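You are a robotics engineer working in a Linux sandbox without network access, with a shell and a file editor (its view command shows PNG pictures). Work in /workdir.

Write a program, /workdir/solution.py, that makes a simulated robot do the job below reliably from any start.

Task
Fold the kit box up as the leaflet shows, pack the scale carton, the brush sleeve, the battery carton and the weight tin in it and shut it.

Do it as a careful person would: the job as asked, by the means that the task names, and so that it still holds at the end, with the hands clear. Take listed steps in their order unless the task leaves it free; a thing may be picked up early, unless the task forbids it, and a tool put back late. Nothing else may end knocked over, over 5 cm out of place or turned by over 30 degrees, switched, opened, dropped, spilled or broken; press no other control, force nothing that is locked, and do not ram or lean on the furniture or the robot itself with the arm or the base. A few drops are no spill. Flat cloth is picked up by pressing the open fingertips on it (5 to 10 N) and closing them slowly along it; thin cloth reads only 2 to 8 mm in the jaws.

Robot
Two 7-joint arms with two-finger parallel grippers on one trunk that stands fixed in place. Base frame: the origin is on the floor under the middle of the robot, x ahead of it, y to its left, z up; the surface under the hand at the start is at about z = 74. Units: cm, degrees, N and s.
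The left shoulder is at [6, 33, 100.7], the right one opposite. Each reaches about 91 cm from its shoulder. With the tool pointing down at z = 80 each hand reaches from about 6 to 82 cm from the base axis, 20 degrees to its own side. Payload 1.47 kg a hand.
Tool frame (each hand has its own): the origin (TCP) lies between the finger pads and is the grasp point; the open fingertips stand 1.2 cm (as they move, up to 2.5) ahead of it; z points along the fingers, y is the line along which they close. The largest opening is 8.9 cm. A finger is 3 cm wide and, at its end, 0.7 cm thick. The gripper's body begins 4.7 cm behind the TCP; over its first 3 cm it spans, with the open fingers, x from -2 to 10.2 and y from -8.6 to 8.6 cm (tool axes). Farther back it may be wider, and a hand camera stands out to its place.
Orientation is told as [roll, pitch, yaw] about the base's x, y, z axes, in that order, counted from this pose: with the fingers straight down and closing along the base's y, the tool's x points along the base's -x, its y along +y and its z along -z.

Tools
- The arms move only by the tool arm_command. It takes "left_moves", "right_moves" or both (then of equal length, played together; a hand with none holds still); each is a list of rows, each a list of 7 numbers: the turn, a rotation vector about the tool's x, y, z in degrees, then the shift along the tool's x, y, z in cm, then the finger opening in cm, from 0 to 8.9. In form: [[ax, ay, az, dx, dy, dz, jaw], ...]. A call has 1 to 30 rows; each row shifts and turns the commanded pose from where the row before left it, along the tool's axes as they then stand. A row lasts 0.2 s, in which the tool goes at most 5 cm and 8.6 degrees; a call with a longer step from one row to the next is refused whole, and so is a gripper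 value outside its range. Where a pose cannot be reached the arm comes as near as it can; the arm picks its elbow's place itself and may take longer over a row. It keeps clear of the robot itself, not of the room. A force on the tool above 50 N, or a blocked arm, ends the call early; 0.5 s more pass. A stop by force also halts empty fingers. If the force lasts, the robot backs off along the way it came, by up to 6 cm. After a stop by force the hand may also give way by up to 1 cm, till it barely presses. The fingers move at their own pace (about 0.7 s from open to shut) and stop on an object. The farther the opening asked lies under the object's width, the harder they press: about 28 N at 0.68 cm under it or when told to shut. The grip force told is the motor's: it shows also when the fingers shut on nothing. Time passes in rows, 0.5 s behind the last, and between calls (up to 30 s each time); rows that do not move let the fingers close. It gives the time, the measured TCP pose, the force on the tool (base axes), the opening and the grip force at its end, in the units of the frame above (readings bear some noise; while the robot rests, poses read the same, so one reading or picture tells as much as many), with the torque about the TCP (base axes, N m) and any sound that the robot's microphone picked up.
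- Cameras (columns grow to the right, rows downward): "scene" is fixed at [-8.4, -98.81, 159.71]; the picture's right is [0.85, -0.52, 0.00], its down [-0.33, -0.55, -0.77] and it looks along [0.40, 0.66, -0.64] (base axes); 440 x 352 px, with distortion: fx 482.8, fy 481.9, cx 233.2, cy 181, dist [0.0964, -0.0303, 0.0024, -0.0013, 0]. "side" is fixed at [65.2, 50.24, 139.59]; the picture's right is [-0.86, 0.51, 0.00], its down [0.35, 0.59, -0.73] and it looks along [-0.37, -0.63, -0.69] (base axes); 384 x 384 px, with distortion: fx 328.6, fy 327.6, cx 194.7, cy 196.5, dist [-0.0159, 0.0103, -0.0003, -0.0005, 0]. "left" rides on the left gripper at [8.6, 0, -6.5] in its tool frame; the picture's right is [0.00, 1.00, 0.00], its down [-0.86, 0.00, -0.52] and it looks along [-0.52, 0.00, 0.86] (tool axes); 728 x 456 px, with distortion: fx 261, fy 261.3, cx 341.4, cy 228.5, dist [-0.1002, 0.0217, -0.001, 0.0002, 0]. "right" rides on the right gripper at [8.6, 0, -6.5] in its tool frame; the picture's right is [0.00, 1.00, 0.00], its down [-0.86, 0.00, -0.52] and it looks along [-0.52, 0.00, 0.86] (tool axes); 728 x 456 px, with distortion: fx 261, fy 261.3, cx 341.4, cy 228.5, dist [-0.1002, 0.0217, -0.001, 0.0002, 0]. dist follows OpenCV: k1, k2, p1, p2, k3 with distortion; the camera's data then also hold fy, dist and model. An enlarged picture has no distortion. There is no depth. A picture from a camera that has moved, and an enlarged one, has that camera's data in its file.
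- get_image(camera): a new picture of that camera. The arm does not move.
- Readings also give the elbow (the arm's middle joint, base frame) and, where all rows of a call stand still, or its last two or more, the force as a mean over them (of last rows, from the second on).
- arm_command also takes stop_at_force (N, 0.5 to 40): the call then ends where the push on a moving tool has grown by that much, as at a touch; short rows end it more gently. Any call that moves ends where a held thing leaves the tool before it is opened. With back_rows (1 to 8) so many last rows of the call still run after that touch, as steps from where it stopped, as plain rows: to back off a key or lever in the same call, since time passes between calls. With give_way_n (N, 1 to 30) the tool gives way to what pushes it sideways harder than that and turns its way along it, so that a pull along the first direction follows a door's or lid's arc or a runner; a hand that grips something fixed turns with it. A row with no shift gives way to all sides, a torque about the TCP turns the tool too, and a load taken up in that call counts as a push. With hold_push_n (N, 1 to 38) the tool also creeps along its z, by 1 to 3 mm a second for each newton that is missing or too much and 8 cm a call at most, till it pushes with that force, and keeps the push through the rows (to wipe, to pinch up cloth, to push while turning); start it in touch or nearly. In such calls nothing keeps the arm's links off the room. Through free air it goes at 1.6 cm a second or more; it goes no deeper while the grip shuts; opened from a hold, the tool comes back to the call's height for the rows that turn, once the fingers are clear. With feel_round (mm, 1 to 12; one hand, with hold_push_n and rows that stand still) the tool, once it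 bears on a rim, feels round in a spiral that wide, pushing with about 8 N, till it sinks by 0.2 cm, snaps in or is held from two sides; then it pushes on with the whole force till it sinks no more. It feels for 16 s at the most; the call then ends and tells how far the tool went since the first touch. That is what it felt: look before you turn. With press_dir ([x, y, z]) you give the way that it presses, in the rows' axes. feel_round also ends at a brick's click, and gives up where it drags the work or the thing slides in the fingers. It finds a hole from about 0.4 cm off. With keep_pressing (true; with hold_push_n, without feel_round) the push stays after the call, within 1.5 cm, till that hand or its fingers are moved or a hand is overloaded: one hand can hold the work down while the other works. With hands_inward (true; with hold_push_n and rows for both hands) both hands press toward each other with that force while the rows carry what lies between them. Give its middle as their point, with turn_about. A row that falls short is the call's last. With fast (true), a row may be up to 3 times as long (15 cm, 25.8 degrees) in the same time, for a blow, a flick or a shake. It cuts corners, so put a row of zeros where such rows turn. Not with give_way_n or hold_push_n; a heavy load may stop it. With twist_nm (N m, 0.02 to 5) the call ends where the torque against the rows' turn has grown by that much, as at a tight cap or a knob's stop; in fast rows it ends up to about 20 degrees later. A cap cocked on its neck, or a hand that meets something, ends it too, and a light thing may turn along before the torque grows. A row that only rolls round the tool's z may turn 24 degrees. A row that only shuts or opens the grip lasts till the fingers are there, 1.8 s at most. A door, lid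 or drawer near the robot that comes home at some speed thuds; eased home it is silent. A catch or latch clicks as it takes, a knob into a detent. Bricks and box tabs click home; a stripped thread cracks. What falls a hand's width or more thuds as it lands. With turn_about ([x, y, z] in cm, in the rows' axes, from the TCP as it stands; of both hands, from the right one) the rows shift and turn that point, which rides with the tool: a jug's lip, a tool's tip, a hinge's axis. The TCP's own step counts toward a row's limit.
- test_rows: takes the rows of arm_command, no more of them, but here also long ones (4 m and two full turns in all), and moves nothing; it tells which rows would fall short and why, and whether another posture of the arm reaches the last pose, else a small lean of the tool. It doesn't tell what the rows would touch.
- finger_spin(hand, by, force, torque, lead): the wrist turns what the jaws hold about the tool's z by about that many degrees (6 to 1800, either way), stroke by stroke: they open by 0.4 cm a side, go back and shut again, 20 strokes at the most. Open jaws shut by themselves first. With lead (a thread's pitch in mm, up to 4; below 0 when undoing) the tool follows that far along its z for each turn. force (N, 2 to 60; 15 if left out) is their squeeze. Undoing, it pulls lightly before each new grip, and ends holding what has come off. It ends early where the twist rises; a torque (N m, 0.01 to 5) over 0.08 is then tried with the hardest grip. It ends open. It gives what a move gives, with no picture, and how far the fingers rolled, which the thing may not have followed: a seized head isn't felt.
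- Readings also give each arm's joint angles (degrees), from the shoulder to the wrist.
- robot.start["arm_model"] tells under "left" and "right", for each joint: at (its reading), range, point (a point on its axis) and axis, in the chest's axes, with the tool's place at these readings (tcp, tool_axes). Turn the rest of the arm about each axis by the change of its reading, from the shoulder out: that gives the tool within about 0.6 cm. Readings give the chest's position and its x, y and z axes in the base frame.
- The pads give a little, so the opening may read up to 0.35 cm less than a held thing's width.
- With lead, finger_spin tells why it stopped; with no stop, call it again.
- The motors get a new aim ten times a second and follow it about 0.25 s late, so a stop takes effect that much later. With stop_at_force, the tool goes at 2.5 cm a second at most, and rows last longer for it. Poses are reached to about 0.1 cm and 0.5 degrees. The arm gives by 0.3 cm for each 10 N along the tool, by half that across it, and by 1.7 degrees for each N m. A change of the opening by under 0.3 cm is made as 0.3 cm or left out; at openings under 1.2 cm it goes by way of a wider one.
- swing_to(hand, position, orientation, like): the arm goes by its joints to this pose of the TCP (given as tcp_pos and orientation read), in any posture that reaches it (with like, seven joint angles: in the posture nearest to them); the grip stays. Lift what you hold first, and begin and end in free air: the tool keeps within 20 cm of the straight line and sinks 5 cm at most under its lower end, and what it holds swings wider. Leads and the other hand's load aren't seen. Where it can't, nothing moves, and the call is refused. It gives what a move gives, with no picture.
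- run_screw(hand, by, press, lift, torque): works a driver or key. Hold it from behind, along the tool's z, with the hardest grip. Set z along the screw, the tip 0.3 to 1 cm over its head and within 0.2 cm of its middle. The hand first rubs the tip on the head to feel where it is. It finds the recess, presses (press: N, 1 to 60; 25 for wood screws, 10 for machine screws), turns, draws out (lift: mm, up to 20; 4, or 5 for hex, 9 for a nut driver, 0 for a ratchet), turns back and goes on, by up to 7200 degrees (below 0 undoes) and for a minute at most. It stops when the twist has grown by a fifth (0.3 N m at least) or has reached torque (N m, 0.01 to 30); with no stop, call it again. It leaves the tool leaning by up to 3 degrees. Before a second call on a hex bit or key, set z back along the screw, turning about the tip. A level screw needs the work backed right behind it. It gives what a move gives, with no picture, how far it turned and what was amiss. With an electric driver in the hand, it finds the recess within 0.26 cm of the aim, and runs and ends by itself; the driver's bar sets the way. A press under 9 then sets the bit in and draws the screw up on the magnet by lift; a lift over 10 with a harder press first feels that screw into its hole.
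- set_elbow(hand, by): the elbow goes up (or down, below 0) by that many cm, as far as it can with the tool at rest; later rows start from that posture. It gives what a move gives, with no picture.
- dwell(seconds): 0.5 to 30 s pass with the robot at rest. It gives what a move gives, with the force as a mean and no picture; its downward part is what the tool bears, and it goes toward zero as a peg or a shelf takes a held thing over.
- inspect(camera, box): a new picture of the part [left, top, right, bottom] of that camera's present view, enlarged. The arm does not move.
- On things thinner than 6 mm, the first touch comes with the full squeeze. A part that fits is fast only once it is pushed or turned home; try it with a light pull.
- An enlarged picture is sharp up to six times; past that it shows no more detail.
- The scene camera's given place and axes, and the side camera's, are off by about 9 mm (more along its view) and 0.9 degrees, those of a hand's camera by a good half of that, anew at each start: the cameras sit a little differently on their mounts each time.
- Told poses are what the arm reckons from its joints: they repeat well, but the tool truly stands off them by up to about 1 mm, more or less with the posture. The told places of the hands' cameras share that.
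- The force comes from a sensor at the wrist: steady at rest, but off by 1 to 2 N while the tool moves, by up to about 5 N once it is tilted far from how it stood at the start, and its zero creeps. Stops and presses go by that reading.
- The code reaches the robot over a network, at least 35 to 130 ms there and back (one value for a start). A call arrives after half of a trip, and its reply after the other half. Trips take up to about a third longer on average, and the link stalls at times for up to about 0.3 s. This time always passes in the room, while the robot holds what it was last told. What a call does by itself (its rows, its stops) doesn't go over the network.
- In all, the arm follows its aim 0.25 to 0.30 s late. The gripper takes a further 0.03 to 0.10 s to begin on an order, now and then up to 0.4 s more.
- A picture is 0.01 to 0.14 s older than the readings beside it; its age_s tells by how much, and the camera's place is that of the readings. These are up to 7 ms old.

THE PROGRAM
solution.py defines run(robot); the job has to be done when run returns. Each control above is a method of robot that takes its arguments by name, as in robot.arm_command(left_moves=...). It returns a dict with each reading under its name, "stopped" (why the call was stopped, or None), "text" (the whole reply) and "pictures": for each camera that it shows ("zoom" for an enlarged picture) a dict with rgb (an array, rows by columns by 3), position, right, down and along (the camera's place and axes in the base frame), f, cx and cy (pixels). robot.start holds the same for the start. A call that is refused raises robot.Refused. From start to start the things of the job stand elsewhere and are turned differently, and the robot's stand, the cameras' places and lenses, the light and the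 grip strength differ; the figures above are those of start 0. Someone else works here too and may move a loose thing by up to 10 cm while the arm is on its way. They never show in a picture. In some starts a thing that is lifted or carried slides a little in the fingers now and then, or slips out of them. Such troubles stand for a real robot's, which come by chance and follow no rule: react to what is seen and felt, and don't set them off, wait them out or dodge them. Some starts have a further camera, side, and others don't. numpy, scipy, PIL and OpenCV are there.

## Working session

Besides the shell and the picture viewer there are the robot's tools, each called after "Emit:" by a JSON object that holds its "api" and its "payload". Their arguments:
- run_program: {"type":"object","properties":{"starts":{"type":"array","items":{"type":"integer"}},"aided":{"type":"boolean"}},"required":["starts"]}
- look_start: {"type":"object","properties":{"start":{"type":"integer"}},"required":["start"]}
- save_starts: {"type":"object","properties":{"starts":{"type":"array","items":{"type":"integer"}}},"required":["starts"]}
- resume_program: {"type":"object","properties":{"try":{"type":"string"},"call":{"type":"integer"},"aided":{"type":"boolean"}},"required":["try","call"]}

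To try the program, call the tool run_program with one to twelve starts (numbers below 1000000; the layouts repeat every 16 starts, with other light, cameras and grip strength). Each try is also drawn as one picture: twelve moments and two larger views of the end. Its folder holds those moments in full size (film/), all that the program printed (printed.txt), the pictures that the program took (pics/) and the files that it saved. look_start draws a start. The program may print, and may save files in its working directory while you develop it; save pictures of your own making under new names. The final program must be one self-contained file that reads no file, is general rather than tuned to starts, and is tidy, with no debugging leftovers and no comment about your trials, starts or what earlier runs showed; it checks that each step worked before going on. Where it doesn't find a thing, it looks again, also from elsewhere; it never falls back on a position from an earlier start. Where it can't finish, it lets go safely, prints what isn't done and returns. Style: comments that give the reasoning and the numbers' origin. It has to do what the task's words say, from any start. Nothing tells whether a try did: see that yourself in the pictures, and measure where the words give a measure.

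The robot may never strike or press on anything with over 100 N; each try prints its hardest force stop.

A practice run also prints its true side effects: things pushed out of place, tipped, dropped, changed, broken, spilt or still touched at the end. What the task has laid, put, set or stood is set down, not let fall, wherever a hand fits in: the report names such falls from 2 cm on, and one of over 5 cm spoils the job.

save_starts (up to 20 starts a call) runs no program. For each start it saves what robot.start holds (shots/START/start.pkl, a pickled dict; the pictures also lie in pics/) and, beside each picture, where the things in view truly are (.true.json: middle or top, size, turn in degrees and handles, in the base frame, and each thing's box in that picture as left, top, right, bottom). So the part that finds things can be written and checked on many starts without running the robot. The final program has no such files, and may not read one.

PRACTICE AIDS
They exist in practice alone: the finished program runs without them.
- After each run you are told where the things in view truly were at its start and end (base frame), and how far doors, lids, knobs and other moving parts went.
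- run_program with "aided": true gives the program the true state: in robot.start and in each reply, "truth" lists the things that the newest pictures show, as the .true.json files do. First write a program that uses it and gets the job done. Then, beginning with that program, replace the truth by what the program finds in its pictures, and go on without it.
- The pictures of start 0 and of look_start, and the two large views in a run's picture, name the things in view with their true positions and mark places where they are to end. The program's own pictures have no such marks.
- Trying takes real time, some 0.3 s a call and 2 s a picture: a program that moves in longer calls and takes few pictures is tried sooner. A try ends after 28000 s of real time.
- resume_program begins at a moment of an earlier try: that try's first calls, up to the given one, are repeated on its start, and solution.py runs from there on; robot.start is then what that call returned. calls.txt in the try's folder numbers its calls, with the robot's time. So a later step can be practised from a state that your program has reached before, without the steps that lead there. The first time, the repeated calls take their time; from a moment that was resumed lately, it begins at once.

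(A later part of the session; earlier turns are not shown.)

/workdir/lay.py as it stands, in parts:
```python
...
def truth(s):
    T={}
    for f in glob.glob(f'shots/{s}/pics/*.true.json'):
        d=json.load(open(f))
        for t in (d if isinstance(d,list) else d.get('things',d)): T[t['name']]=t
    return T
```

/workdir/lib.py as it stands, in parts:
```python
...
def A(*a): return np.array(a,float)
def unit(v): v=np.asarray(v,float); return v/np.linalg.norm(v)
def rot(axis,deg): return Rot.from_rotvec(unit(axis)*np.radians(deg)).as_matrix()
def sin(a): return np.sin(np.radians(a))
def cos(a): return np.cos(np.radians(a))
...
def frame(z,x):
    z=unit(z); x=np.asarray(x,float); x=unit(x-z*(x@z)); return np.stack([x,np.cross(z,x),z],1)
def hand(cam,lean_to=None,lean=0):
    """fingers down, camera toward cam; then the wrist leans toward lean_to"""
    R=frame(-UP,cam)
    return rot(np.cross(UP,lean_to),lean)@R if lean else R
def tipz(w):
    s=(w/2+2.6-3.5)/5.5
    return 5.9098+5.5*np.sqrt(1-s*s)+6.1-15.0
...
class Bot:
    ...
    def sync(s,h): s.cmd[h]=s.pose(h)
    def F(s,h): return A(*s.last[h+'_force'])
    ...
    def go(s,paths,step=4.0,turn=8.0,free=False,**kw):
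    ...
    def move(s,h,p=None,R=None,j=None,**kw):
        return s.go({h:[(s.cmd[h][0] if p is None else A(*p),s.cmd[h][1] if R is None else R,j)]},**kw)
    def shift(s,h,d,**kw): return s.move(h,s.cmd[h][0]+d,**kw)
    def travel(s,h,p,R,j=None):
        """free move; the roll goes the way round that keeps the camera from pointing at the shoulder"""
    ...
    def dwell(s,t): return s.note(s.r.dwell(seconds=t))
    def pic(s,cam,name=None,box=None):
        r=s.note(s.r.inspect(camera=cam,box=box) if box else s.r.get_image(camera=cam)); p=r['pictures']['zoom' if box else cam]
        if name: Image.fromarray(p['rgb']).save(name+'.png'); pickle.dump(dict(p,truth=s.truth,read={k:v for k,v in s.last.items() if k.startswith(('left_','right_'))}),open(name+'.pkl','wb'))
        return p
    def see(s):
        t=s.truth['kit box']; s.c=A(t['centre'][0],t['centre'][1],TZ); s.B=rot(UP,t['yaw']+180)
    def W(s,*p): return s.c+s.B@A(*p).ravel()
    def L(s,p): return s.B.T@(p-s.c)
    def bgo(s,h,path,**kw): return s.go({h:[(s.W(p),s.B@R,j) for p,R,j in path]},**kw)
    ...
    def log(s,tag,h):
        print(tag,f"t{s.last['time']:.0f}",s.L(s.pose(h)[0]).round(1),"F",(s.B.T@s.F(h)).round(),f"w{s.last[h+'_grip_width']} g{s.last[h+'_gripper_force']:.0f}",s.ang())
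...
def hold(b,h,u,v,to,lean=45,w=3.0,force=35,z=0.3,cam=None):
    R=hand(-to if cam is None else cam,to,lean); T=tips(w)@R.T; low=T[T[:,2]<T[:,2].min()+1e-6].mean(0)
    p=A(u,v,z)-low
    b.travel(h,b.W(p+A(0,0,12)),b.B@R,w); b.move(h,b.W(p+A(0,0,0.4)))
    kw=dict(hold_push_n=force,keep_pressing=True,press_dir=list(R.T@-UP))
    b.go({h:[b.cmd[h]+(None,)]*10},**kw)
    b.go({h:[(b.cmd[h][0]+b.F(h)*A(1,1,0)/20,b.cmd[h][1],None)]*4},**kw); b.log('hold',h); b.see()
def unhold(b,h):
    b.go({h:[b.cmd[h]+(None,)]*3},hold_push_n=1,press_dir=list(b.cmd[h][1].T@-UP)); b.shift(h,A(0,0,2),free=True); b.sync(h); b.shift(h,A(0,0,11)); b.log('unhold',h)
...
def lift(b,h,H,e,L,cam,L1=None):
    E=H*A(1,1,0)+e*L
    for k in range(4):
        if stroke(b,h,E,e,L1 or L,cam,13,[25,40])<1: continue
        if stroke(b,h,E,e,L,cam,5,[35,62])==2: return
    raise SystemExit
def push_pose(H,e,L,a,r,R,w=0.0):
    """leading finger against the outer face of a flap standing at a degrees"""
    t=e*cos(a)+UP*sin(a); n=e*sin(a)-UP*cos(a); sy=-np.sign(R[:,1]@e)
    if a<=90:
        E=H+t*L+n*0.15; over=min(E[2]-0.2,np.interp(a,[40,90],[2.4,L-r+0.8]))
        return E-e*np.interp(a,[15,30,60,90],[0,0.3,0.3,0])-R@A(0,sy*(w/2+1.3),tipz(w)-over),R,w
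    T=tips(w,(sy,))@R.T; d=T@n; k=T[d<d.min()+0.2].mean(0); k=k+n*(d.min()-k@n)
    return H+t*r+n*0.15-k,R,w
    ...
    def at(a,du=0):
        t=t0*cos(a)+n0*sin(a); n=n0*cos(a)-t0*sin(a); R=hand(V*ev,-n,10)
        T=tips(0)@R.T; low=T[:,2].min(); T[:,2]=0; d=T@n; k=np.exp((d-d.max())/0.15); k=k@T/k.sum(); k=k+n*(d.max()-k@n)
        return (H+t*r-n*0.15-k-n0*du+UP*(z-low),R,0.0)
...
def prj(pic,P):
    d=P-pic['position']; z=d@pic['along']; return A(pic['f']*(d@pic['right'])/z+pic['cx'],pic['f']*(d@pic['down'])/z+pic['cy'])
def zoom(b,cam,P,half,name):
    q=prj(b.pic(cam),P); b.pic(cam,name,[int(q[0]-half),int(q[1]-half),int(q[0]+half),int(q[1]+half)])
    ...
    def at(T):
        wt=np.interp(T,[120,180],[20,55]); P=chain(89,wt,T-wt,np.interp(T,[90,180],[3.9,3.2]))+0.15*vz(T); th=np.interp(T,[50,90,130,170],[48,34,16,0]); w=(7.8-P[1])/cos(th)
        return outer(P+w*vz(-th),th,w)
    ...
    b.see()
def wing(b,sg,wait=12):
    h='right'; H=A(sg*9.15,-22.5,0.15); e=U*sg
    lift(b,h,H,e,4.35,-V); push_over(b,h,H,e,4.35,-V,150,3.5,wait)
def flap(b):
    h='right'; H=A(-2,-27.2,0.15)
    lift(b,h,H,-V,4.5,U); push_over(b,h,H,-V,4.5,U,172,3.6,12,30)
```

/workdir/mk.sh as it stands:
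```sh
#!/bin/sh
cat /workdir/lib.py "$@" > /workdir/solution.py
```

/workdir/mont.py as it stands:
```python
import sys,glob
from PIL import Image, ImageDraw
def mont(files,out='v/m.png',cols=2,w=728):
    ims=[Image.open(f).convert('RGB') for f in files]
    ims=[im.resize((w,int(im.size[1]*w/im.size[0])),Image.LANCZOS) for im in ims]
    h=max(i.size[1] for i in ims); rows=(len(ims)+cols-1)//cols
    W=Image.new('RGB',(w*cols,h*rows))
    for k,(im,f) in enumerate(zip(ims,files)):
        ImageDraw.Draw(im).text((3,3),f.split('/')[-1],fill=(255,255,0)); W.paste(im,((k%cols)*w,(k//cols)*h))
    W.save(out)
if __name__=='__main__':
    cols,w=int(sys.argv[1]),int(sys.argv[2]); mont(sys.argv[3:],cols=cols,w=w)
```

```bash
cd /workdir
cat >> lib.py <<'E'
def bz(a): return A(0,-cos(a),sin(a))
def back(bw,lid,r,u=0.0): return A(u,-7.63,0.15)+5.3*bz(bw)+r*bz(bw+lid)
def raise_back(b):
    h='right'; at=lambda a,th,w,r=4.5:(back(a,0,14.27,-2)+r*bz(th),hand(U,V,th-90),w)
    p,R,_=at(0,100,6.0,5.4); b.travel(h,b.W(p-R[:,2]*6),b.B@R,6.0); b.bgo(h,[(p,R,6.0)],step=2); b.bgo(h,[at(0,100,3.0,4.9),at(0,100,0.0,4.5),at(0,100,0.0,4.5)]); b.log('grip',h)
    b.bgo(h,[at(a,100+a/2,0.0) for a in range(3,55,3)]); b.log('lifted',h); b.dwell(3)
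    b.bgo(h,[at(a,100+a/2+(54-a)/2,0.0) for a in range(50,22,-4)]); b.log('back',h)
    b.move(h,j=4.0); b.shift(h,-b.cmd[h][1][:,2]*5); b.log('rest',h)
    lid_push(b,20,110); b.dwell(10); b.log('held',h)
    b.bgo(h,[lid_at(a) for a in range(100,39,-10)]); b.shift(h,UP*6); b.log('rest',h)
def lid_at(a,u=-2.0):
    R=hand(U,-V,np.interp(a,[100,160],[0,30])); lid=max(a-90,min(12,a/5)); H=back(a-lid,lid,0,u)
    return push_pose(H,-V,14.4,a,np.interp(a,[90,170],[13.2,10.5]),R)
def lid_push(b,a0,a1):
    h='right'; p,R,_=lid_at(a0-8); p=p-V*1.5
    b.travel(h,b.W(p+UP*9),b.B@R,0.0); b.bgo(h,[(p,R,0.0)],step=2)
    r=b.bgo(h,[lid_at(a) for a in range(a0-8,a1+1,3)],step=1.5); b.log(a1,h)
def steady(b): hold(b,'left',2,7.3,V,45,0.0,z=5.65,cam=U)
GOALS={'scale carton':(-3.8,-0.3,0,5.6),'brush sleeve':(1.9,-0.3,0,2.2),'battery carton':(6.0,-3.1,90,2.4),'weight tin':(6.0,1.9,90,4.2)}
def pack(b,name):
    h='left'; t=b.truth[name]; gu,gv,turn,w=GOALS[name]; R=hand(rot(UP,t['yaw']%180)@U)
    p=A(*t['centre'][:2],74.9+0.8+tipz(w)); b.travel(h,p+UP*8,R,w+2.4); b.move(h,p,step=2)
    b.move(h,j=w+0.3); b.move(h,j=w-0.3); b.log('grip '+name,h); b.shift(h,UP*8,step=2)
    q=b.W(gu,gv,0.3+0.8+tipz(w)); R=b.B@hand(U if turn else V); b.travel(h,A(q[0],q[1],p[2]+8),R); b.log('over',h)
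    r=b.move(h,q+UP*0.5,step=1.5); r=b.move(h,q-UP*0.3,step=0.2,stop_at_force=3); b.log(f'down {r["stopped"]}',h)
    b.move(h,j=w+0.6); b.shift(h,UP*8,step=2); b.log('up',h); print(b.L(A(*b.truth[name]['centre'])),b.truth[name]['yaw'])
def shut(b):
    h='right'; lid_push(b,48,100)
    for a0,a1 in((100,140),(140,152),(152,160),(160,168)):
        r=b.bgo(h,[lid_at(a) for a in range(a0+2,a1+1,2)],stop_at_force=15); b.log(f'{a1} {r["stopped"]}',h)
        if r['stopped']: b.pic('right','jam'); raise SystemExit
    b.pic('left','tuck'); b.go({'left':[b.cmd['left']+(None,)]*3},hold_push_n=1,press_dir=list(b.cmd['left'][1].T@-UP)); b.shift('left',b.B@A(0,2,1.2),free=True); b.sync('left'); b.shift('left',b.B@A(0,4,6)); b.log('off','left')
    r=b.bgo(h,[lid_at(a) for a in range(169,181)],stop_at_force=20); b.log(f'180 {r["stopped"]}',h)
    b.go({h:[b.cmd[h]+(None,)]*15},hold_push_n=20,press_dir=list(b.cmd[h][1].T@-UP)); b.log('pressed',h); b.dwell(10)
    b.shift(h,UP*1,free=True); b.sync(h); b.shift(h,UP*8); b.dwell(20); b.log('end',h)
E
cat > exp/e13.py <<'E'
def run(robot):
    b=Bot(robot); b.jaw={'left':0.0,'right':0.0}
    unhold(b,'left'); steady(b); raise_back(b); unhold(b,'left')
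    b.pic('scene')
    for n in GOALS: pack(b,n)
    b.see(); steady(b); shut(b)
E
./mk.sh exp/e13.py; tail -1 runs/050_start7/calls.txt
```

```text
264 641.8 s arm_command
```

Emit:
{"api": "resume_program", "payload": {"try": "050_start7", "call": 264, "aided": true}}

```text
start 7: the program ran to its end; ended at 847 s after 100 calls; force stops 0; side effects: kit lid is still touched; picture: runs/051_start7/film.png
truly, at the start (base frame, cm): kit box middle [46.5, -15.5, 74.1], turned -179.0 degrees; scale carton middle [54.6, 13.2, 75.9], turned -90.0 degrees; kit box inside top [46.5, -15.7, 74.3], turned -179.0 degrees; brush sleeve middle [46.6, 13.2, 75.7], turned -90.0 degrees; battery carton middle [40.6, 14.1, 75.7], turned -90.0 degrees; weight tin middle [34.1, 12.1, 75.8], turned -90.0 degrees; kit box right side middle [34.2, -15.7, 74.1], turned to 0.0 degrees (shut 90.0, open 0.0); kit box back wall middle [46.7, -25.9, 74.1], turned to -0.0 degrees (shut 90.0, open 0.0); kit box front wall middle [46.4, -5.2, 74.1], turned to -0.0 degrees (shut 90.0, open 0.0); kit box right back ear middle [34.4, -26.0, 74.1], turned to 0.0 degrees (shut 90.0, open 0.0); kit box right front ear middle [34.1, -5.5, 74.1], turned to -0.0 degrees (shut 90.0, open 0.0); kit box wall top middle [46.3, -2.2, 74.1], turned to -0.0 degrees (shut 90.0, open 0.0); kit box left side middle [58.9, -15.4, 74.1], turned to 0.0 degrees (shut 90.0, open 0.0); kit box inner wall middle [46.3, 0.7, 74.1], turned to -0.0 degrees (shut 90.0, open 0.0); kit box left back ear middle [59.0, -25.6, 74.1], turned to 0.0 degrees (shut 90.0, open 0.0); kit box lid middle [46.8, -35.7, 74.1], turned to 0.0 degrees (shut 90.0, open 0.0)
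truly, at the end (base frame, cm): kit box middle [44.8, -7.1, 74.1], turned 178.0 degrees; scale carton middle [41.7, -7.7, 75.3], turned -92.0 degrees; brush sleeve middle [48.9, 12.8, 75.7], turned -86.0 degrees; battery carton middle [51.5, -11.6, 75.1], turned 173.0 degrees; weight tin middle [51.5, -5.8, 75.2], turned 178.0 degrees; kit box lid flap middle [45.0, -3.4, 86.4], turned to 103.1 degrees (shut 90.0, open 0.0); kit box lid middle [44.7, -9.9, 83.9], turned to 58.9 degrees (shut 90.0, open 0.0); kit box right lid wing middle [35.5, -8.0, 82.6], turned to 88.1 degrees (shut 90.0, open 0.0); kit box wall top middle [45.1, 0.3, 79.4], turned to 91.7 degrees (shut 90.0, open 0.0); kit box front wall middle [45.1, 0.6, 76.8], turned to 89.5 degrees (shut 90.0, open 0.0); kit box inner wall middle [45.1, -0.1, 76.8], turned to 87.5 degrees (shut 90.0, open 0.0); kit box left lid wing middle [54.1, -8.7, 82.6], turned to 87.3 degrees (shut 90.0, open 0.0); goods board middle [44.6, 13.2, 74.4], turned -90.0 degrees; kit box right side middle [35.2, -6.7, 76.8], turned to 89.4 degrees (shut 90.0, open 0.0); kit box back wall middle [44.5, -15.1, 76.8], turned to 81.9 degrees (shut 90.0, open 0.0); kit box left side middle [54.5, -7.4, 76.8], turned to 89.4 degrees (shut 90.0, open 0.0)
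truly, parts that move: kit box right side turns from 90 (shut) to 0 (open) degrees: 0 at the start, 0 to 89.4 on the way, 89.4 at the end; kit box back wall turns from 90 (shut) to 0 (open) degrees: -0 at the start, -1.4 to 91 on the way, 81.9 at the end; kit box front wall turns from 90 (shut) to 0 (open) degrees: -0 at the start, -0 to 90.6 on the way, 89.5 at the end; kit box right back ear turns from 90 (shut) to 0 (open) degrees: 0 at the start, 0 to 102.3 on the way, 89.7 at the end; kit box right front ear turns from 90 (shut) to 0 (open) degrees: -0 at the start, -0 to 90.8 on the way, 89.6 at the end; kit box wall top turns from 90 (shut) to 0 (open) degrees: -0 at the start, -0 to 91.8 on the way, 91.7 at the end; kit box left side turns from 90 (shut) to 0 (open) degrees: 0 at the start, 0 to 89.4 on the way, 89.4 at the end; kit box inner wall turns from 90 (shut) to 0 (open) degrees: -0 at the start, -0 to 100.1 on the way, 87.5 at the end
5, 177, 0)
unhold t700 [ 1.7  8.5 20.2] F [ 0.  1. -0.] w0.0 g20 box=(44.7, -7.2, 178, 0)
grip scale carton t709 [ 8.5 21.1  3.9] F [-0. -0. -0.] w5.56 g7 bw=42
over t714 [-3.9 -0.3 11.9] F [-0. -0. -1.] w5.56 g7 
down stopped in row 4 (left hand): the force on the tool changed by as much as was asked; the commanded pose now lies on the row's line, as far along as the tool got t718 [-3.8 -0.3  3.3] F [ 0. -0. -1.] w5.56 g7 
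up t720 [-3.9 -0.3 11.3] F [-0. -0. -0.] w6.24 g0 
[-3.69 -0.33  1.3 ] -92.0
grip brush sleeve t727 [ 1.2 20.8  5. ] F [ 4.  1. 10.] w1.92 g2 
over t732 [ 1.8 -0.3 12.2] F [-0. -0. -1.] w1.85 g0 
down None t736 [ 1.9 -0.3  3.2] F [-0. -0. -0.] w1.85 g0 
up t738 [ 1.9 -0.3 11.3] F [-1. -0. -0.] w2.83 g0 
[ 2.89 20.51  1.7 ] -86.0
grip battery carton t746 [-5.5 21.4  4.2] F [-1. -0. -0.] w2.41 g19 
over t752 [ 6.  -3.1 12.2] F [-0. -0. -0.] w2.41 g18 
down stopped in row 4 (left hand): the force on the tool changed by as much as was asked; the commanded pose now lies on the row's line, as far along as the tool got t755 [ 6.1 -3.2  3.6] F [-0. -1. -0.] w2.41 g19 
up t758 [ 5.9 -3.1 11.5] F [-0. -0. -1.] w3.0 g0 
[ 6.31 -3.18  1.1 ] 178.0
grip weight tin t765 [-11.9  19.4   4.2] F [-0. -0. -0.] w4.2 g19 
over t771 [ 6.   2.  12.1] F [-0. -0. -2.] w4.2 g19 
down stopped in row 4 (left hand): the force on the tool changed by as much as was asked; the commanded pose now lies on the row's line, as far along as the tool got t774 [5.9 1.9 3.5] F [ 0. -0. -1.] w4.2 g19 
up t777 [ 5.9  1.9 11.5] F [-0. -0. -0.] w4.8 g0 
[6.04 1.91 1.2 ] 178.0
hold t785 [2.1 8.4 7.3] F [-2.  1. 36.] w0.0 g20 iw=90 wt=90 box=(44.8, -7.3, 177, 0)
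100 t793 [-2.  -7.  19.8] F [ 0. -0.  0.] w0.0 g20 iw=89 lid=10 wt=91
140 None t798 [-2.  -0.3 15. ] F [ 0. -1.  2.] w0.0 g20 llw=87 lid=49 wt=92
152 None t800 [-1.9  0.7 12.8] F [-0. -0.  2.] w0.0 g20 llw=88 lid=61
160 None t801 [-2.   1.  11.3] F [ 0. -2.  1.] w0.0 g21 lid=70
168 None t803 [-2.   1.3 10. ] F [-1. -2.  3.] w0.0 g20 lid=77 lf=106
off t807 [ 1.2 14.9 14.3] F [1. 1. 0.] w0.0 g20 bw=90 iw=88 lid=78 lf=103 rbe=90 box=(44.8, -7.1, 178, 0)
180 stopped in row 12 (right hand): the force on the tool changed by as much as was asked; the commanded pose now lies on the row's line, as far along as the tool got t810 [-1.9  1.6  9. ] F [-2. -3.  4.] w0.0 g20 lid=83 rbe=91
pressed t813 [-1.9  1.7  8.6] F [-8. -6. 21.] w0.0 g20 bw=91 lid=84 rbe=102
end t847 [-2.   1.7 16.7] F [-0. -1.  1.] w0.0 g21 bw=82 llw=87 lid=59 rbe=90
```

```bash
cd /workdir && head -12 runs/051_start7/printed.txt; python3 mont.py 2 640 runs/051_start7/tuck.png runs/051_start7/film/11*.png
```

```text
unhold t645 [ -0.8 -15.3  14.4] F [-0.  1. -0.] w0.0 g20 iw=95 lbe=86 llw=86 ls=89 lf=104 rbe=86 rlw=88 rs=89 wt=84 box=(45.0, -7.4, 178, 0)
hold t654 [2.4 8.5 7.4] F [-1.  1. 34.] w0.0 g20 fw=90 lfe=90 lf=103 rfe=90 box=(45.3, -7.6, 178, 1)
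grip t658 [ -2.  -26.4   4.8] F [-3.  1.  7.] w0.33 g22 lf=100 box=(45.3, -7.6, 178, 0)
lifted t663 [ -2.  -16.6  19.6] F [-1. -1.  1.] w0.33 g22 lid=14 lf=71 box=(45.3, -7.6, 177, 1)
back t668 [ -2.  -22.5  12.3] F [-2.  2. -0.] w0.33 g22 lid=3 lf=101 box=(45.3, -7.6, 178, 0)
rest t671 [ -2.  -19.5  16.3] F [-1.  1. -0.] w4.0 g0 lid=-1
110 t683 [-1.9 -5.4 19.1] F [-0. -1.  1.] w0.0 g20 lid=16 lf=104 box=(45.3, -7.6, 178, 1)
held t693 [-1.9 -5.4 19.1] F [-0. -1.  0.] w0.0 g20 box=(45.4, -7.5, 177, 1)
rest t696 [ -2.  -24.3  18.2] F [-1.  0.  0.] w0.0 g20 lid=4 box=(45.4, -7.5, 177, 0)
unhold t700 [ 1.7  8.5 20.2] F [ 0.  1. -0.] w0.0 g20 box=(44.7, -7.2, 178, 0)
grip scale carton t709 [ 8.5 21.1  3.9] F [-0. -0. -0.] w5.56 g7 bw=42
over t714 [-3.9 -0.3 11.9] F [-0. -0. -1.] w5.56 g7 
```

View /workdir/runs/051_start7/film.png

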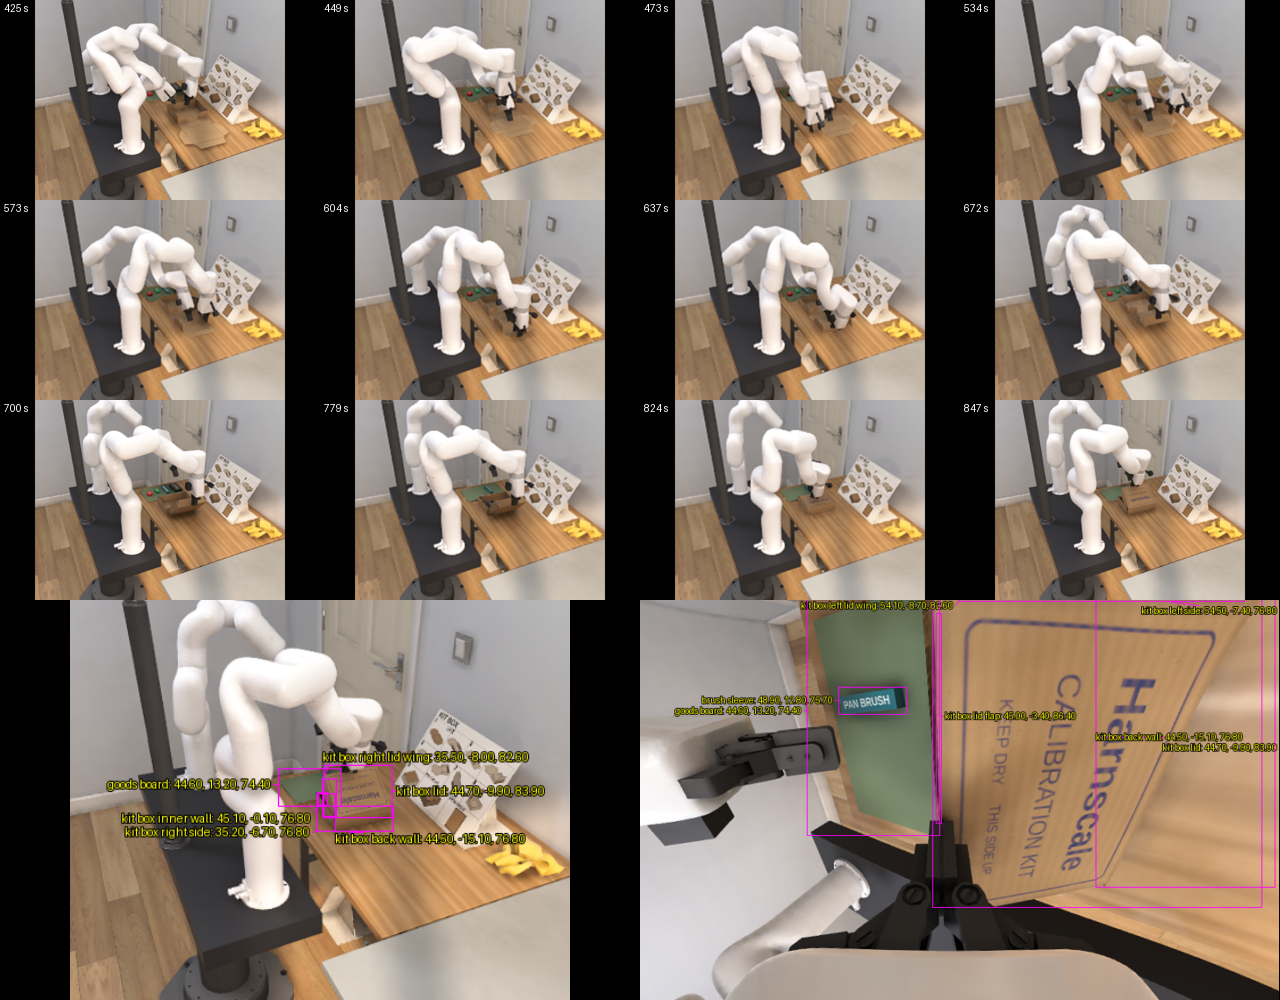

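```bash
cd /workdir
tail -9 runs/051_start7/calls.txt; cat > exp/e13.py <<'E'
def look(b,h,P,frm,name,half=110):
    d=unit(P-frm); x=unit(UP-d*d[2]); z=d*0.855+x*0.518; R=frame(z,x); p=frm-R@A(8.6,0,-6.5)
    b.travel(h,b.W(p),b.B@R); pic=b.pic(h); q=prj(pic,b.W(P)); b.pic(h,name,[int(q[0]-half*1.5),int(q[1]-half),int(q[0]+half*1.5),int(q[1]+half)])
def run(robot):
    b=Bot(robot); b.jaw={'left':0.0,'right':0.0}; h='right'
    b.log('now',h)
    zoom(b,'scene',b.W(-9,0,5),40,'s1')
    b.shift('left',UP*8)
    look(b,'left',A(0,5,5),A(0,20,16),'a',130)
    for f in (25,30,38):
        b.go({h:[b.cmd[h]+(None,)]*6},hold_push_n=f,press_dir=list(b.cmd[h][1].T@-UP)); b.log(f,h)
    b.go({h:[(b.cmd[h][0]+b.F(h)*A(1,1,0)/17,b.cmd[h][1],None)]*6},hold_push_n=30,press_dir=list(b.cmd[h][1].T@-UP)); b.log('null',h)
    b.go({h:[(b.cmd[h][0]+b.F(h)*A(1,1,0)/17,b.cmd[h][1],None)]*6},hold_push_n=30,press_dir=list(b.cmd[h][1].T@-UP)); b.log('null',h)
    zoom(b,'scene',b.W(-9,0,5),40,'s2'); look(b,'left',A(0,5,5),A(0,20,16),'b',130)
    b.shift(h,UP*1,free=True); b.sync(h); b.shift(h,UP*8); b.dwell(5); b.log('end',h)
E
./mk.sh exp/e13.py
```

```text
356 804.5 s arm_command
357 805.3 s arm_command
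358 806.6 s arm_command
359 809.7 s arm_command
360 813.3 s arm_command
361 823.9 s dwell
362 824.9 s arm_command
363 826.8 s arm_command
364 847.4 s dwell
```

Emit:
{"api": "resume_program", "payload": {"try": "051_start7", "call": 360, "aided": true}}

```text
start 7: the program ran to its end; ended at 841 s after 21 calls; force stops 0; side effects: none; picture: runs/052_start7/film.png
truly, at the start (base frame, cm): kit box middle [46.5, -15.5, 74.1], turned -179.0 degrees; scale carton middle [54.6, 13.2, 75.9], turned -90.0 degrees; kit box inside top [46.5, -15.7, 74.3], turned -179.0 degrees; brush sleeve middle [46.6, 13.2, 75.7], turned -90.0 degrees; battery carton middle [40.6, 14.1, 75.7], turned -90.0 degrees; weight tin middle [34.1, 12.1, 75.8], turned -90.0 degrees; kit box right side middle [34.2, -15.7, 74.1], turned to 0.0 degrees (shut 90.0, open 0.0); kit box back wall middle [46.7, -25.9, 74.1], turned to -0.0 degrees (shut 90.0, open 0.0); kit box front wall middle [46.4, -5.2, 74.1], turned to -0.0 degrees (shut 90.0, open 0.0); kit box right back ear middle [34.4, -26.0, 74.1], turned to 0.0 degrees (shut 90.0, open 0.0); kit box right front ear middle [34.1, -5.5, 74.1], turned to -0.0 degrees (shut 90.0, open 0.0); kit box wall top middle [46.3, -2.2, 74.1], turned to -0.0 degrees (shut 90.0, open 0.0); kit box left side middle [58.9, -15.4, 74.1], turned to 0.0 degrees (shut 90.0, open 0.0); kit box inner wall middle [46.3, 0.7, 74.1], turned to -0.0 degrees (shut 90.0, open 0.0); kit box left back ear middle [59.0, -25.6, 74.1], turned to 0.0 degrees (shut 90.0, open 0.0); kit box lid middle [46.8, -35.7, 74.1], turned to 0.0 degrees (shut 90.0, open 0.0)
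truly, at the end (base frame, cm): kit box middle [44.4, -7.3, 74.1], turned 178.0 degrees; scale carton middle [41.3, -7.9, 75.3], turned -91.0 degrees; brush sleeve middle [48.9, 12.8, 75.7], turned -86.0 degrees; battery carton middle [50.9, -12.6, 75.1], turned 169.0 degrees; kit box wall top middle [44.6, 0.1, 79.4], turned to 91.7 degrees (shut 90.0, open 0.0); kit box front wall middle [44.6, 0.4, 76.8], turned to 89.5 degrees (shut 90.0, open 0.0); kit box inner wall middle [44.6, -0.3, 76.8], turned to 87.5 degrees (shut 90.0, open 0.0); kit box lid flap middle [44.6, -1.2, 79.4], turned to 102.7 degrees (shut 90.0, open 0.0); goods board middle [44.6, 13.2, 74.4], turned -90.0 degrees; kit box lid middle [44.4, -8.1, 80.5], turned to 84.5 degrees (shut 90.0, open 0.0); kit box right lid wing middle [35.1, -7.2, 78.6], turned to 88.3 degrees (shut 90.0, open 0.0); kit box right side middle [34.8, -7.0, 76.8], turned to 90.3 degrees (shut 90.0, open 0.0); kit box back wall middle [44.1, -15.1, 76.8], turned to 86.9 degrees (shut 90.0, open 0.0); kit box left lid wing middle [53.6, -7.8, 78.6], turned to 88.3 degrees (shut 90.0, open 0.0); kit box left side middle [54.0, -7.6, 76.8], turned to 90.3 degrees (shut 90.0, open 0.0); kit box left back ear middle [50.9, -14.8, 76.8], turned to 89.5 degrees (shut 90.0, open 0.0)
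truly, parts that move: kit box right side turns from 90 (shut) to 0 (open) degrees: 0 at the start, 0 to 90.3 on the way, 90.3 at the end; kit box back wall turns from 90 (shut) to 0 (open) degrees: -0 at the start, -0.5 to 91.1 on the way, 86.9 at the end; kit box front wall turns from 90 (shut) to 0 (open) degrees: -0 at the start, -0 to 89.5 on the way, 89.5 at the end; kit box right back ear turns from 90 (shut) to 0 (open) degrees: 0 at the start, 0 to 103.7 on the way, 89.5 at the end; kit box right front ear turns from 90 (shut) to 0 (open) degrees: -0 at the start, -0 to -0 on the way, -0 at the end; kit box wall top turns from 90 (shut) to 0 (open) degrees: -0 at the start, -0 to 91.8 on the way, 91.7 at the end; kit box left side turns from 90 (shut) to 0 (open) degrees: 0 at the start, 0 to 90.3 on the way, 90.3 at the end; kit box inner wall turns from 90 (shut) to 0 (open) degrees: -0 at the start, -0 to 95 on the way, 87.5 at the end
now t813 [-1.8  1.5  8.6] F [-9. -6. 21.] w0.0 g20 bw=91 iw=88 lbe=102 llw=88 lid=84 lf=103 rbe=102 rlw=88 rs=89 wt=92 box=(44.8, -7.1, 178, 0)
25 t823 [-1.8  1.5  8.1] F [-9. -5. 23.] w0.0 g20 fw=90 lbe=104 ls=89 lid=87 rbe=104
30 t825 [-1.8  1.5  7.9] F [-11.  -6.  29.] w0.0 g20 lid=88
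38 t827 [-1.8  1.6  7.7] F [-14.  -7.  36.] w0.0 g20 lid=89
null t828 [-1.8  1.5  7.6] F [ 3.  2. 29.] w0.0 g20 lid=90 rbe=103
null t830 [-1.8  1.5  7.4] F [ 1.  1. 29.] w0.0 g20 ls=90 lid=91 rbe=104 rs=90
end t841 [-2.4  1.3 14.7] F [-0. -1.  0.] w0.0 g20 bw=87 lid=84 rbe=90 box=(44.4, -7.3, 178, 0)
```

```bash
cd /workdir && python3 mont.py 2 620 runs/052_start7/s1.png runs/052_start7/s2.png runs/052_start7/a.png runs/052_start7/b.png
```

```text
(no output)
```

View /workdir/v/m.png

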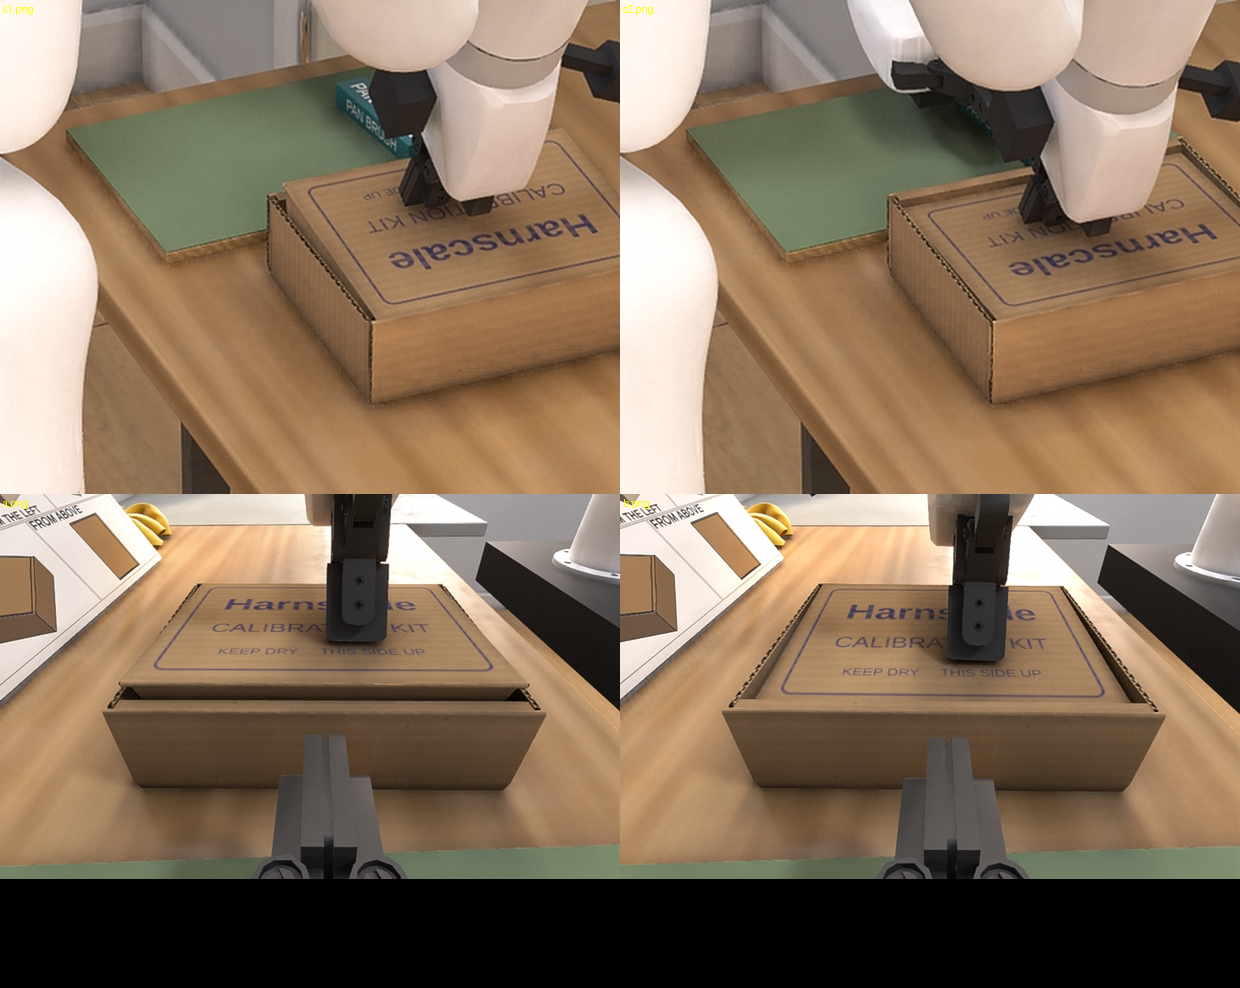

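```bash
cd /workdir
python3 - <<'E'
s=open('/workdir/lib.py').read()
s=s.replace("def wing(b,sg,wait=12):","def wing(b,sg,top=125,wait=8):").replace("-V,150,3.5,wait)","-V,top,3.5,wait)").replace("def flap(b):","def flap(b,top=135):").replace("U,172,3.6,12,30)","U,top,3.6,8,30)")
s=s.replace("at(0,100,6.0,5.4)","at(0,85,6.0,5.4)").replace("[at(0,100,3.0,4.9),at(0,100,0.0,4.5),at(0,100,0.0,4.5)]","[at(0,85,3.0,4.9),at(0,85,0.0,4.5),at(0,85,0.0,4.5)]").replace("at(a,100+a/2,0.0) for a in range(3,55,3)","at(a,85+a*.8,0.0) for a in range(3,55,3)").replace("at(a,100+a/2+(54-a)/2,0.0)","at(a,80+a,0.0)")
s=s.replace("h='left'; t=b.truth[name];","h='left'; t=b.truth[name]; b.travel(h,A(*t['centre'][:2],88),hand(V)); b.pic('left'); t=b.truth[name];")
a=s.index("def shut(b):")
s=s[:a]+'''def shut(b):
    h='right'; lid_push(b,48,100)
    for a0,a1 in((100,120),(120,140),(140,150),(150,156),(156,162),(162,168)):
        r=b.bgo(h,[lid_at(a) for a in range(a0+2,a1+1,2)],stop_at_force=15); b.log(f'{a1} {r["stopped"]}',h)
        if r['stopped']: b.pic('right','jam'); raise SystemExit
    b.pic('left','tuck'); b.go({'left':[b.cmd['left']+(None,)]*3},hold_push_n=1,press_dir=list(b.cmd['left'][1].T@-UP)); b.shift('left',b.B@A(0,2,1.2),free=True); b.sync('left'); b.shift('left',b.B@A(0,4,6)); b.log('off','left')
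    for f in(5,10,15,20,25,30,30):
        b.go({h:[(b.cmd[h][0]+b.F(h)*A(1,1,0)/20,b.cmd[h][1],None)]*6},hold_push_n=f,press_dir=list(b.cmd[h][1].T@-UP)); b.log(f,h)
    b.dwell(20); b.log('held',h)
    b.shift(h,UP*1,free=True); b.sync(h); b.shift(h,UP*14); b.log('end',h); b.dwell(30); b.pic('right'); b.log('end',h)
'''
open('/workdir/lib.py','w').write(s)
E
cat > exp/e13.py <<'E'
def run(robot):
    b=Bot(robot); b.jaw={'left':0.0,'right':0.0}; h='right'
    b.pic('scene'); b.see(); hold(b,'left',0,-17,V,35,0.0,cam=U)
    wing(b,-1); b.shift(h,UP*6); b.move(h,b.W(-8,-28,18)); b.move(h,b.W(13,-28,18)); wing(b,1)
    b.shift(h,UP*5); b.move(h,b.W(8,-32,18)); flap(b)
    unhold(b,'left'); steady(b); raise_back(b); unhold(b,'left')
    b.pic('scene')
    for n in GOALS: pack(b,n)
    b.see(); steady(b); shut(b)
E
./mk.sh exp/e13.py; sed -n '174,186p' runs/050_start7/calls.txt
```

```text
174 428.7 s arm_command
175 429.5 s arm_command
176 430.6 s arm_command
177 432.7 s arm_command
178 433.5 s arm_command
179 434.6 s arm_command
180 437.7 s arm_command
181 439.0 s arm_command
182 440.1 s arm_command
183 443.0 s arm_command
184 443.8 s arm_command
185 445.9 s arm_command
186 448.6 s arm_command
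```

Emit:
{"api": "resume_program", "payload": {"try": "050_start7", "call": 182, "aided": true}}

```text
start 7: the program ran to its end; ended at 789 s after 184 calls; force stops 0; side effects: kit roll is still touched; kit inner is still touched; kit lid is still touched; picture: runs/053_start7/film.png
truly, at the start (base frame, cm): kit box middle [46.5, -15.5, 74.1], turned -179.0 degrees; scale carton middle [54.6, 13.2, 75.9], turned -90.0 degrees; kit box inside top [46.5, -15.7, 74.3], turned -179.0 degrees; brush sleeve middle [46.6, 13.2, 75.7], turned -90.0 degrees; battery carton middle [40.6, 14.1, 75.7], turned -90.0 degrees; weight tin middle [34.1, 12.1, 75.8], turned -90.0 degrees; kit box right side middle [34.2, -15.7, 74.1], turned to 0.0 degrees (shut 90.0, open 0.0); kit box back wall middle [46.7, -25.9, 74.1], turned to -0.0 degrees (shut 90.0, open 0.0); kit box front wall middle [46.4, -5.2, 74.1], turned to -0.0 degrees (shut 90.0, open 0.0); kit box right back ear middle [34.4, -26.0, 74.1], turned to 0.0 degrees (shut 90.0, open 0.0); kit box right front ear middle [34.1, -5.5, 74.1], turned to -0.0 degrees (shut 90.0, open 0.0); kit box wall top middle [46.3, -2.2, 74.1], turned to -0.0 degrees (shut 90.0, open 0.0); kit box left side middle [58.9, -15.4, 74.1], turned to 0.0 degrees (shut 90.0, open 0.0); kit box inner wall middle [46.3, 0.7, 74.1], turned to -0.0 degrees (shut 90.0, open 0.0); kit box left back ear middle [59.0, -25.6, 74.1], turned to 0.0 degrees (shut 90.0, open 0.0); kit box lid middle [46.8, -35.7, 74.1], turned to 0.0 degrees (shut 90.0, open 0.0)
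truly, at the end (base frame, cm): kit box middle [44.9, -7.3, 74.2], turned 177.0 degrees; scale carton middle [41.7, -7.8, 75.4], turned -92.0 degrees; brush sleeve middle [53.6, 12.3, 75.7], turned -92.0 degrees; battery carton middle [51.4, -11.0, 75.2], turned 178.0 degrees; weight tin middle [51.6, -5.9, 75.3], turned 178.0 degrees; kit box wall top middle [45.3, 0.0, 79.4], turned to 89.9 degrees (shut 90.0, open 0.0); kit box front wall middle [45.3, 0.4, 76.8], turned to 90.4 degrees (shut 90.0, open 0.0); kit box lid flap middle [45.1, -3.6, 89.3], turned to 78.3 degrees (shut 90.0, open 0.0); kit box lid middle [44.8, -10.2, 85.0], turned to 39.8 degrees (shut 90.0, open 0.0); kit box right lid wing middle [35.0, -8.1, 84.0], turned to 71.3 degrees (shut 90.0, open 0.0); kit box left side middle [54.6, -7.7, 76.9], turned to 89.2 degrees (shut 90.0, open 0.0); kit box left lid wing middle [54.6, -9.0, 84.0], turned to 73.5 degrees (shut 90.0, open 0.0); goods board middle [44.6, 13.2, 74.4], turned -90.0 degrees; kit box back wall middle [44.5, -14.9, 76.9], turned to 90.5 degrees (shut 90.0, open 0.0); kit box right side middle [35.2, -6.8, 76.9], turned to 89.3 degrees (shut 90.0, open 0.0); kit box right back ear middle [37.8, -14.3, 76.9], turned to 90.2 degrees (shut 90.0, open 0.0)
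truly, parts that move: kit box right side turns from 90 (shut) to 0 (open) degrees: 0 at the start, 0 to 89.3 on the way, 89.3 at the end; kit box back wall turns from 90 (shut) to 0 (open) degrees: -0 at the start, -1.4 to 90.5 on the way, 90.5 at the end; kit box front wall turns from 90 (shut) to 0 (open) degrees: -0 at the start, -0 to 90.6 on the way, 90.4 at the end; kit box right back ear turns from 90 (shut) to 0 (open) degrees: 0 at the start, 0 to 90.2 on the way, 90.2 at the end; kit box right front ear turns from 90 (shut) to 0 (open) degrees: -0 at the start, -0 to 90.8 on the way, 90.2 at the end; kit box wall top turns from 90 (shut) to 0 (open) degrees: -0 at the start, -0 to 89.9 on the way, 89.9 at the end; kit box left side turns from 90 (shut) to 0 (open) degrees: 0 at the start, 0 to 89.3 on the way, 89.2 at the end; kit box inner wall turns from 90 (shut) to 0 (open) degrees: -0 at the start, -0 to 100.1 on the way, 90.2 at the end
4.9] F [-3. -0.  6.] w0.33 g22 lf=85
lifted t644 [ -2.  -16.4  19.5] F [ 1. -1.  0.] w0.29 g22 lid=14 lf=73 box=(45.4, -7.6, 177, 1)
back t649 [ -2.1 -24.   13. ] F [-3. -1.  0.] w0.33 g22 lid=3 lf=81 box=(45.4, -7.6, 177, 0)
rest t652 [ -2.1 -22.5  17.8] F [-1.  1. -1.] w4.0 g0 lid=0 lf=78
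110 t666 [-1.9 -5.4 19.1] F [-0. -1.  1.] w0.0 g20 lid=16 box=(45.5, -7.6, 177, 0)
held t676 [-1.9 -5.5 19.1] F [-0. -1.  0.] w0.0 g20 
rest t679 [ -2.  -24.3  18.2] F [-1.  0. -0.] w0.0 g20 lid=4
unhold t684 [ 1.8  8.3 20.1] F [ 0.  1. -0.] w0.0 g20 box=(44.8, -7.3, 177, 0)
grip scale carton t696 [ 8.5 21.1  3.9] F [-0. -0. -0.] w5.56 g7 bw=35
over t700 [-3.8 -0.3 11.9] F [-0. -0. -1.] w5.56 g7 
down stopped in row 4 (left hand): the force on the tool changed by as much as was asked; the commanded pose now lies on the row's line, as far along as the tool got t704 [-3.8 -0.4  3.3] F [ 0. -0. -0.] w5.56 g7 box=(44.9, -7.3, 177, 0)
up t706 [-3.8 -0.3 11.3] F [-0. -0. -1.] w6.24 g0 
[-3.79 -0.33  1.3 ] -92.0
grip brush sleeve t715 [ 0.4 20.9  4.2] F [-0. -0. -0.] w1.85 g0 
over t719 [ 2.  -0.3 12.2] F [ 0. -0. -0.] w1.85 g0 
down None t723 [ 1.9 -0.3  3.2] F [-1. -0. -0.] w1.85 g0 
up t725 [ 1.9 -0.3 11.3] F [-0. -0. -0.] w2.76 g0 
[ 7.5  20.17  1.7 ] -92.0
grip battery carton t734 [-5.5 21.5  4.3] F [-0. -0. -0.] w2.41 g19 
over t740 [ 5.9 -3.2 12.3] F [-0. -0. -1.] w2.41 g19 
down stopped in row 4 (left hand): the force on the tool changed by as much as was asked; the commanded pose now lies on the row's line, as far along as the tool got t743 [ 5.9 -3.2  3.7] F [-1. -0.  0.] w2.41 g19 
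up t746 [ 5.9 -3.1 11.6] F [-0. -0. -0.] w3.0 g0 
[ 6.12 -3.19  1.1 ] 178.0
grip weight tin t755 [-11.9  19.4   4.1] F [-0. -0. -0.] w4.2 g19 
over t761 [ 5.9  1.9 12.2] F [-0. -0. -1.] w4.2 g19 
down stopped in row 4 (left hand): the force on the tool changed by as much as was asked; the commanded pose now lies on the row's line, as far along as the tool got t764 [5.9 1.9 3.5] F [-0. -0. -0.] w4.2 g19 
up t767 [ 5.9  1.9 11.5] F [-0. -0. -0.] w4.8 g0 
[6.04 1.91 1.2 ] 178.0
hold t775 [2.1 8.5 7.3] F [-1.  0. 33.] w0.0 g19 iw=91 wt=89
100 t783 [-2.1 -7.  19.8] F [-0. -0.  1.] w0.0 g20 iw=90 lid=10 wt=90
120 None t786 [-2.  -2.8 18.2] F [-0. -1.  1.] w0.0 g21 lid=29
140 stopped in row 9 (right hand): the force on the tool changed by as much as was asked; the commanded pose now lies on the row's line, as far along as the tool got t788 [-2.  -1.2 16.6] F [-2. -3.  3.] w0.0 g20 lid=40 rlw=71
```

```bash
cd /workdir
ls v | head -50; cat vis.py | head -60
```

```text
leaf_a.png
leaf_b.png
leaf_c.png
m.png
ortho.png
rights.png
scenes.png
import numpy as np, cv2, pickle, json
from PIL import Image
def project(pic,P):
    P=np.asarray(P,float); d=P-np.asarray(pic['position'])
    z=d@np.asarray(pic['along']); x=d@np.asarray(pic['right'])/z; y=d@np.asarray(pic['down'])/z
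    if 'dist' in pic:
        k1,k2,p1,p2,k3=pic['dist']; r2=x*x+y*y; g=1+k1*r2+k2*r2**2+k3*r2**3
        x,y=x*g+2*p1*x*y+p2*(r2+2*x*x), y*g+p1*(r2+2*y*y)+2*p2*x*y
    return np.stack([pic['f']*x+pic['cx'],pic.get('fy',pic['f'])*y+pic['cy']],-1)
def ortho(pic,c,yaw,ur,vr,s,z):
    a=np.radians(yaw); eu=np.array([np.cos(a),np.sin(a),0]); ev=np.array([-np.sin(a),np.cos(a),0])
    u=np.arange(ur[0],ur[1],1/s); v=np.arange(vr[0],vr[1],1/s)
    U,V=np.meshgrid(u,v,indexing='ij')
    P=np.array([c[0],c[1],z])+U[...,None]*eu+V[...,None]*ev
    q=project(pic,P).astype(np.float32)
    return cv2.remap(pic['rgb'],q[...,0],q[...,1],cv2.INTER_CUBIC)
def load(path):
    d=json.load(open(path.replace('.png','.json'))); d['rgb']=np.array(Image.open(path).convert('RGB')); return d
```

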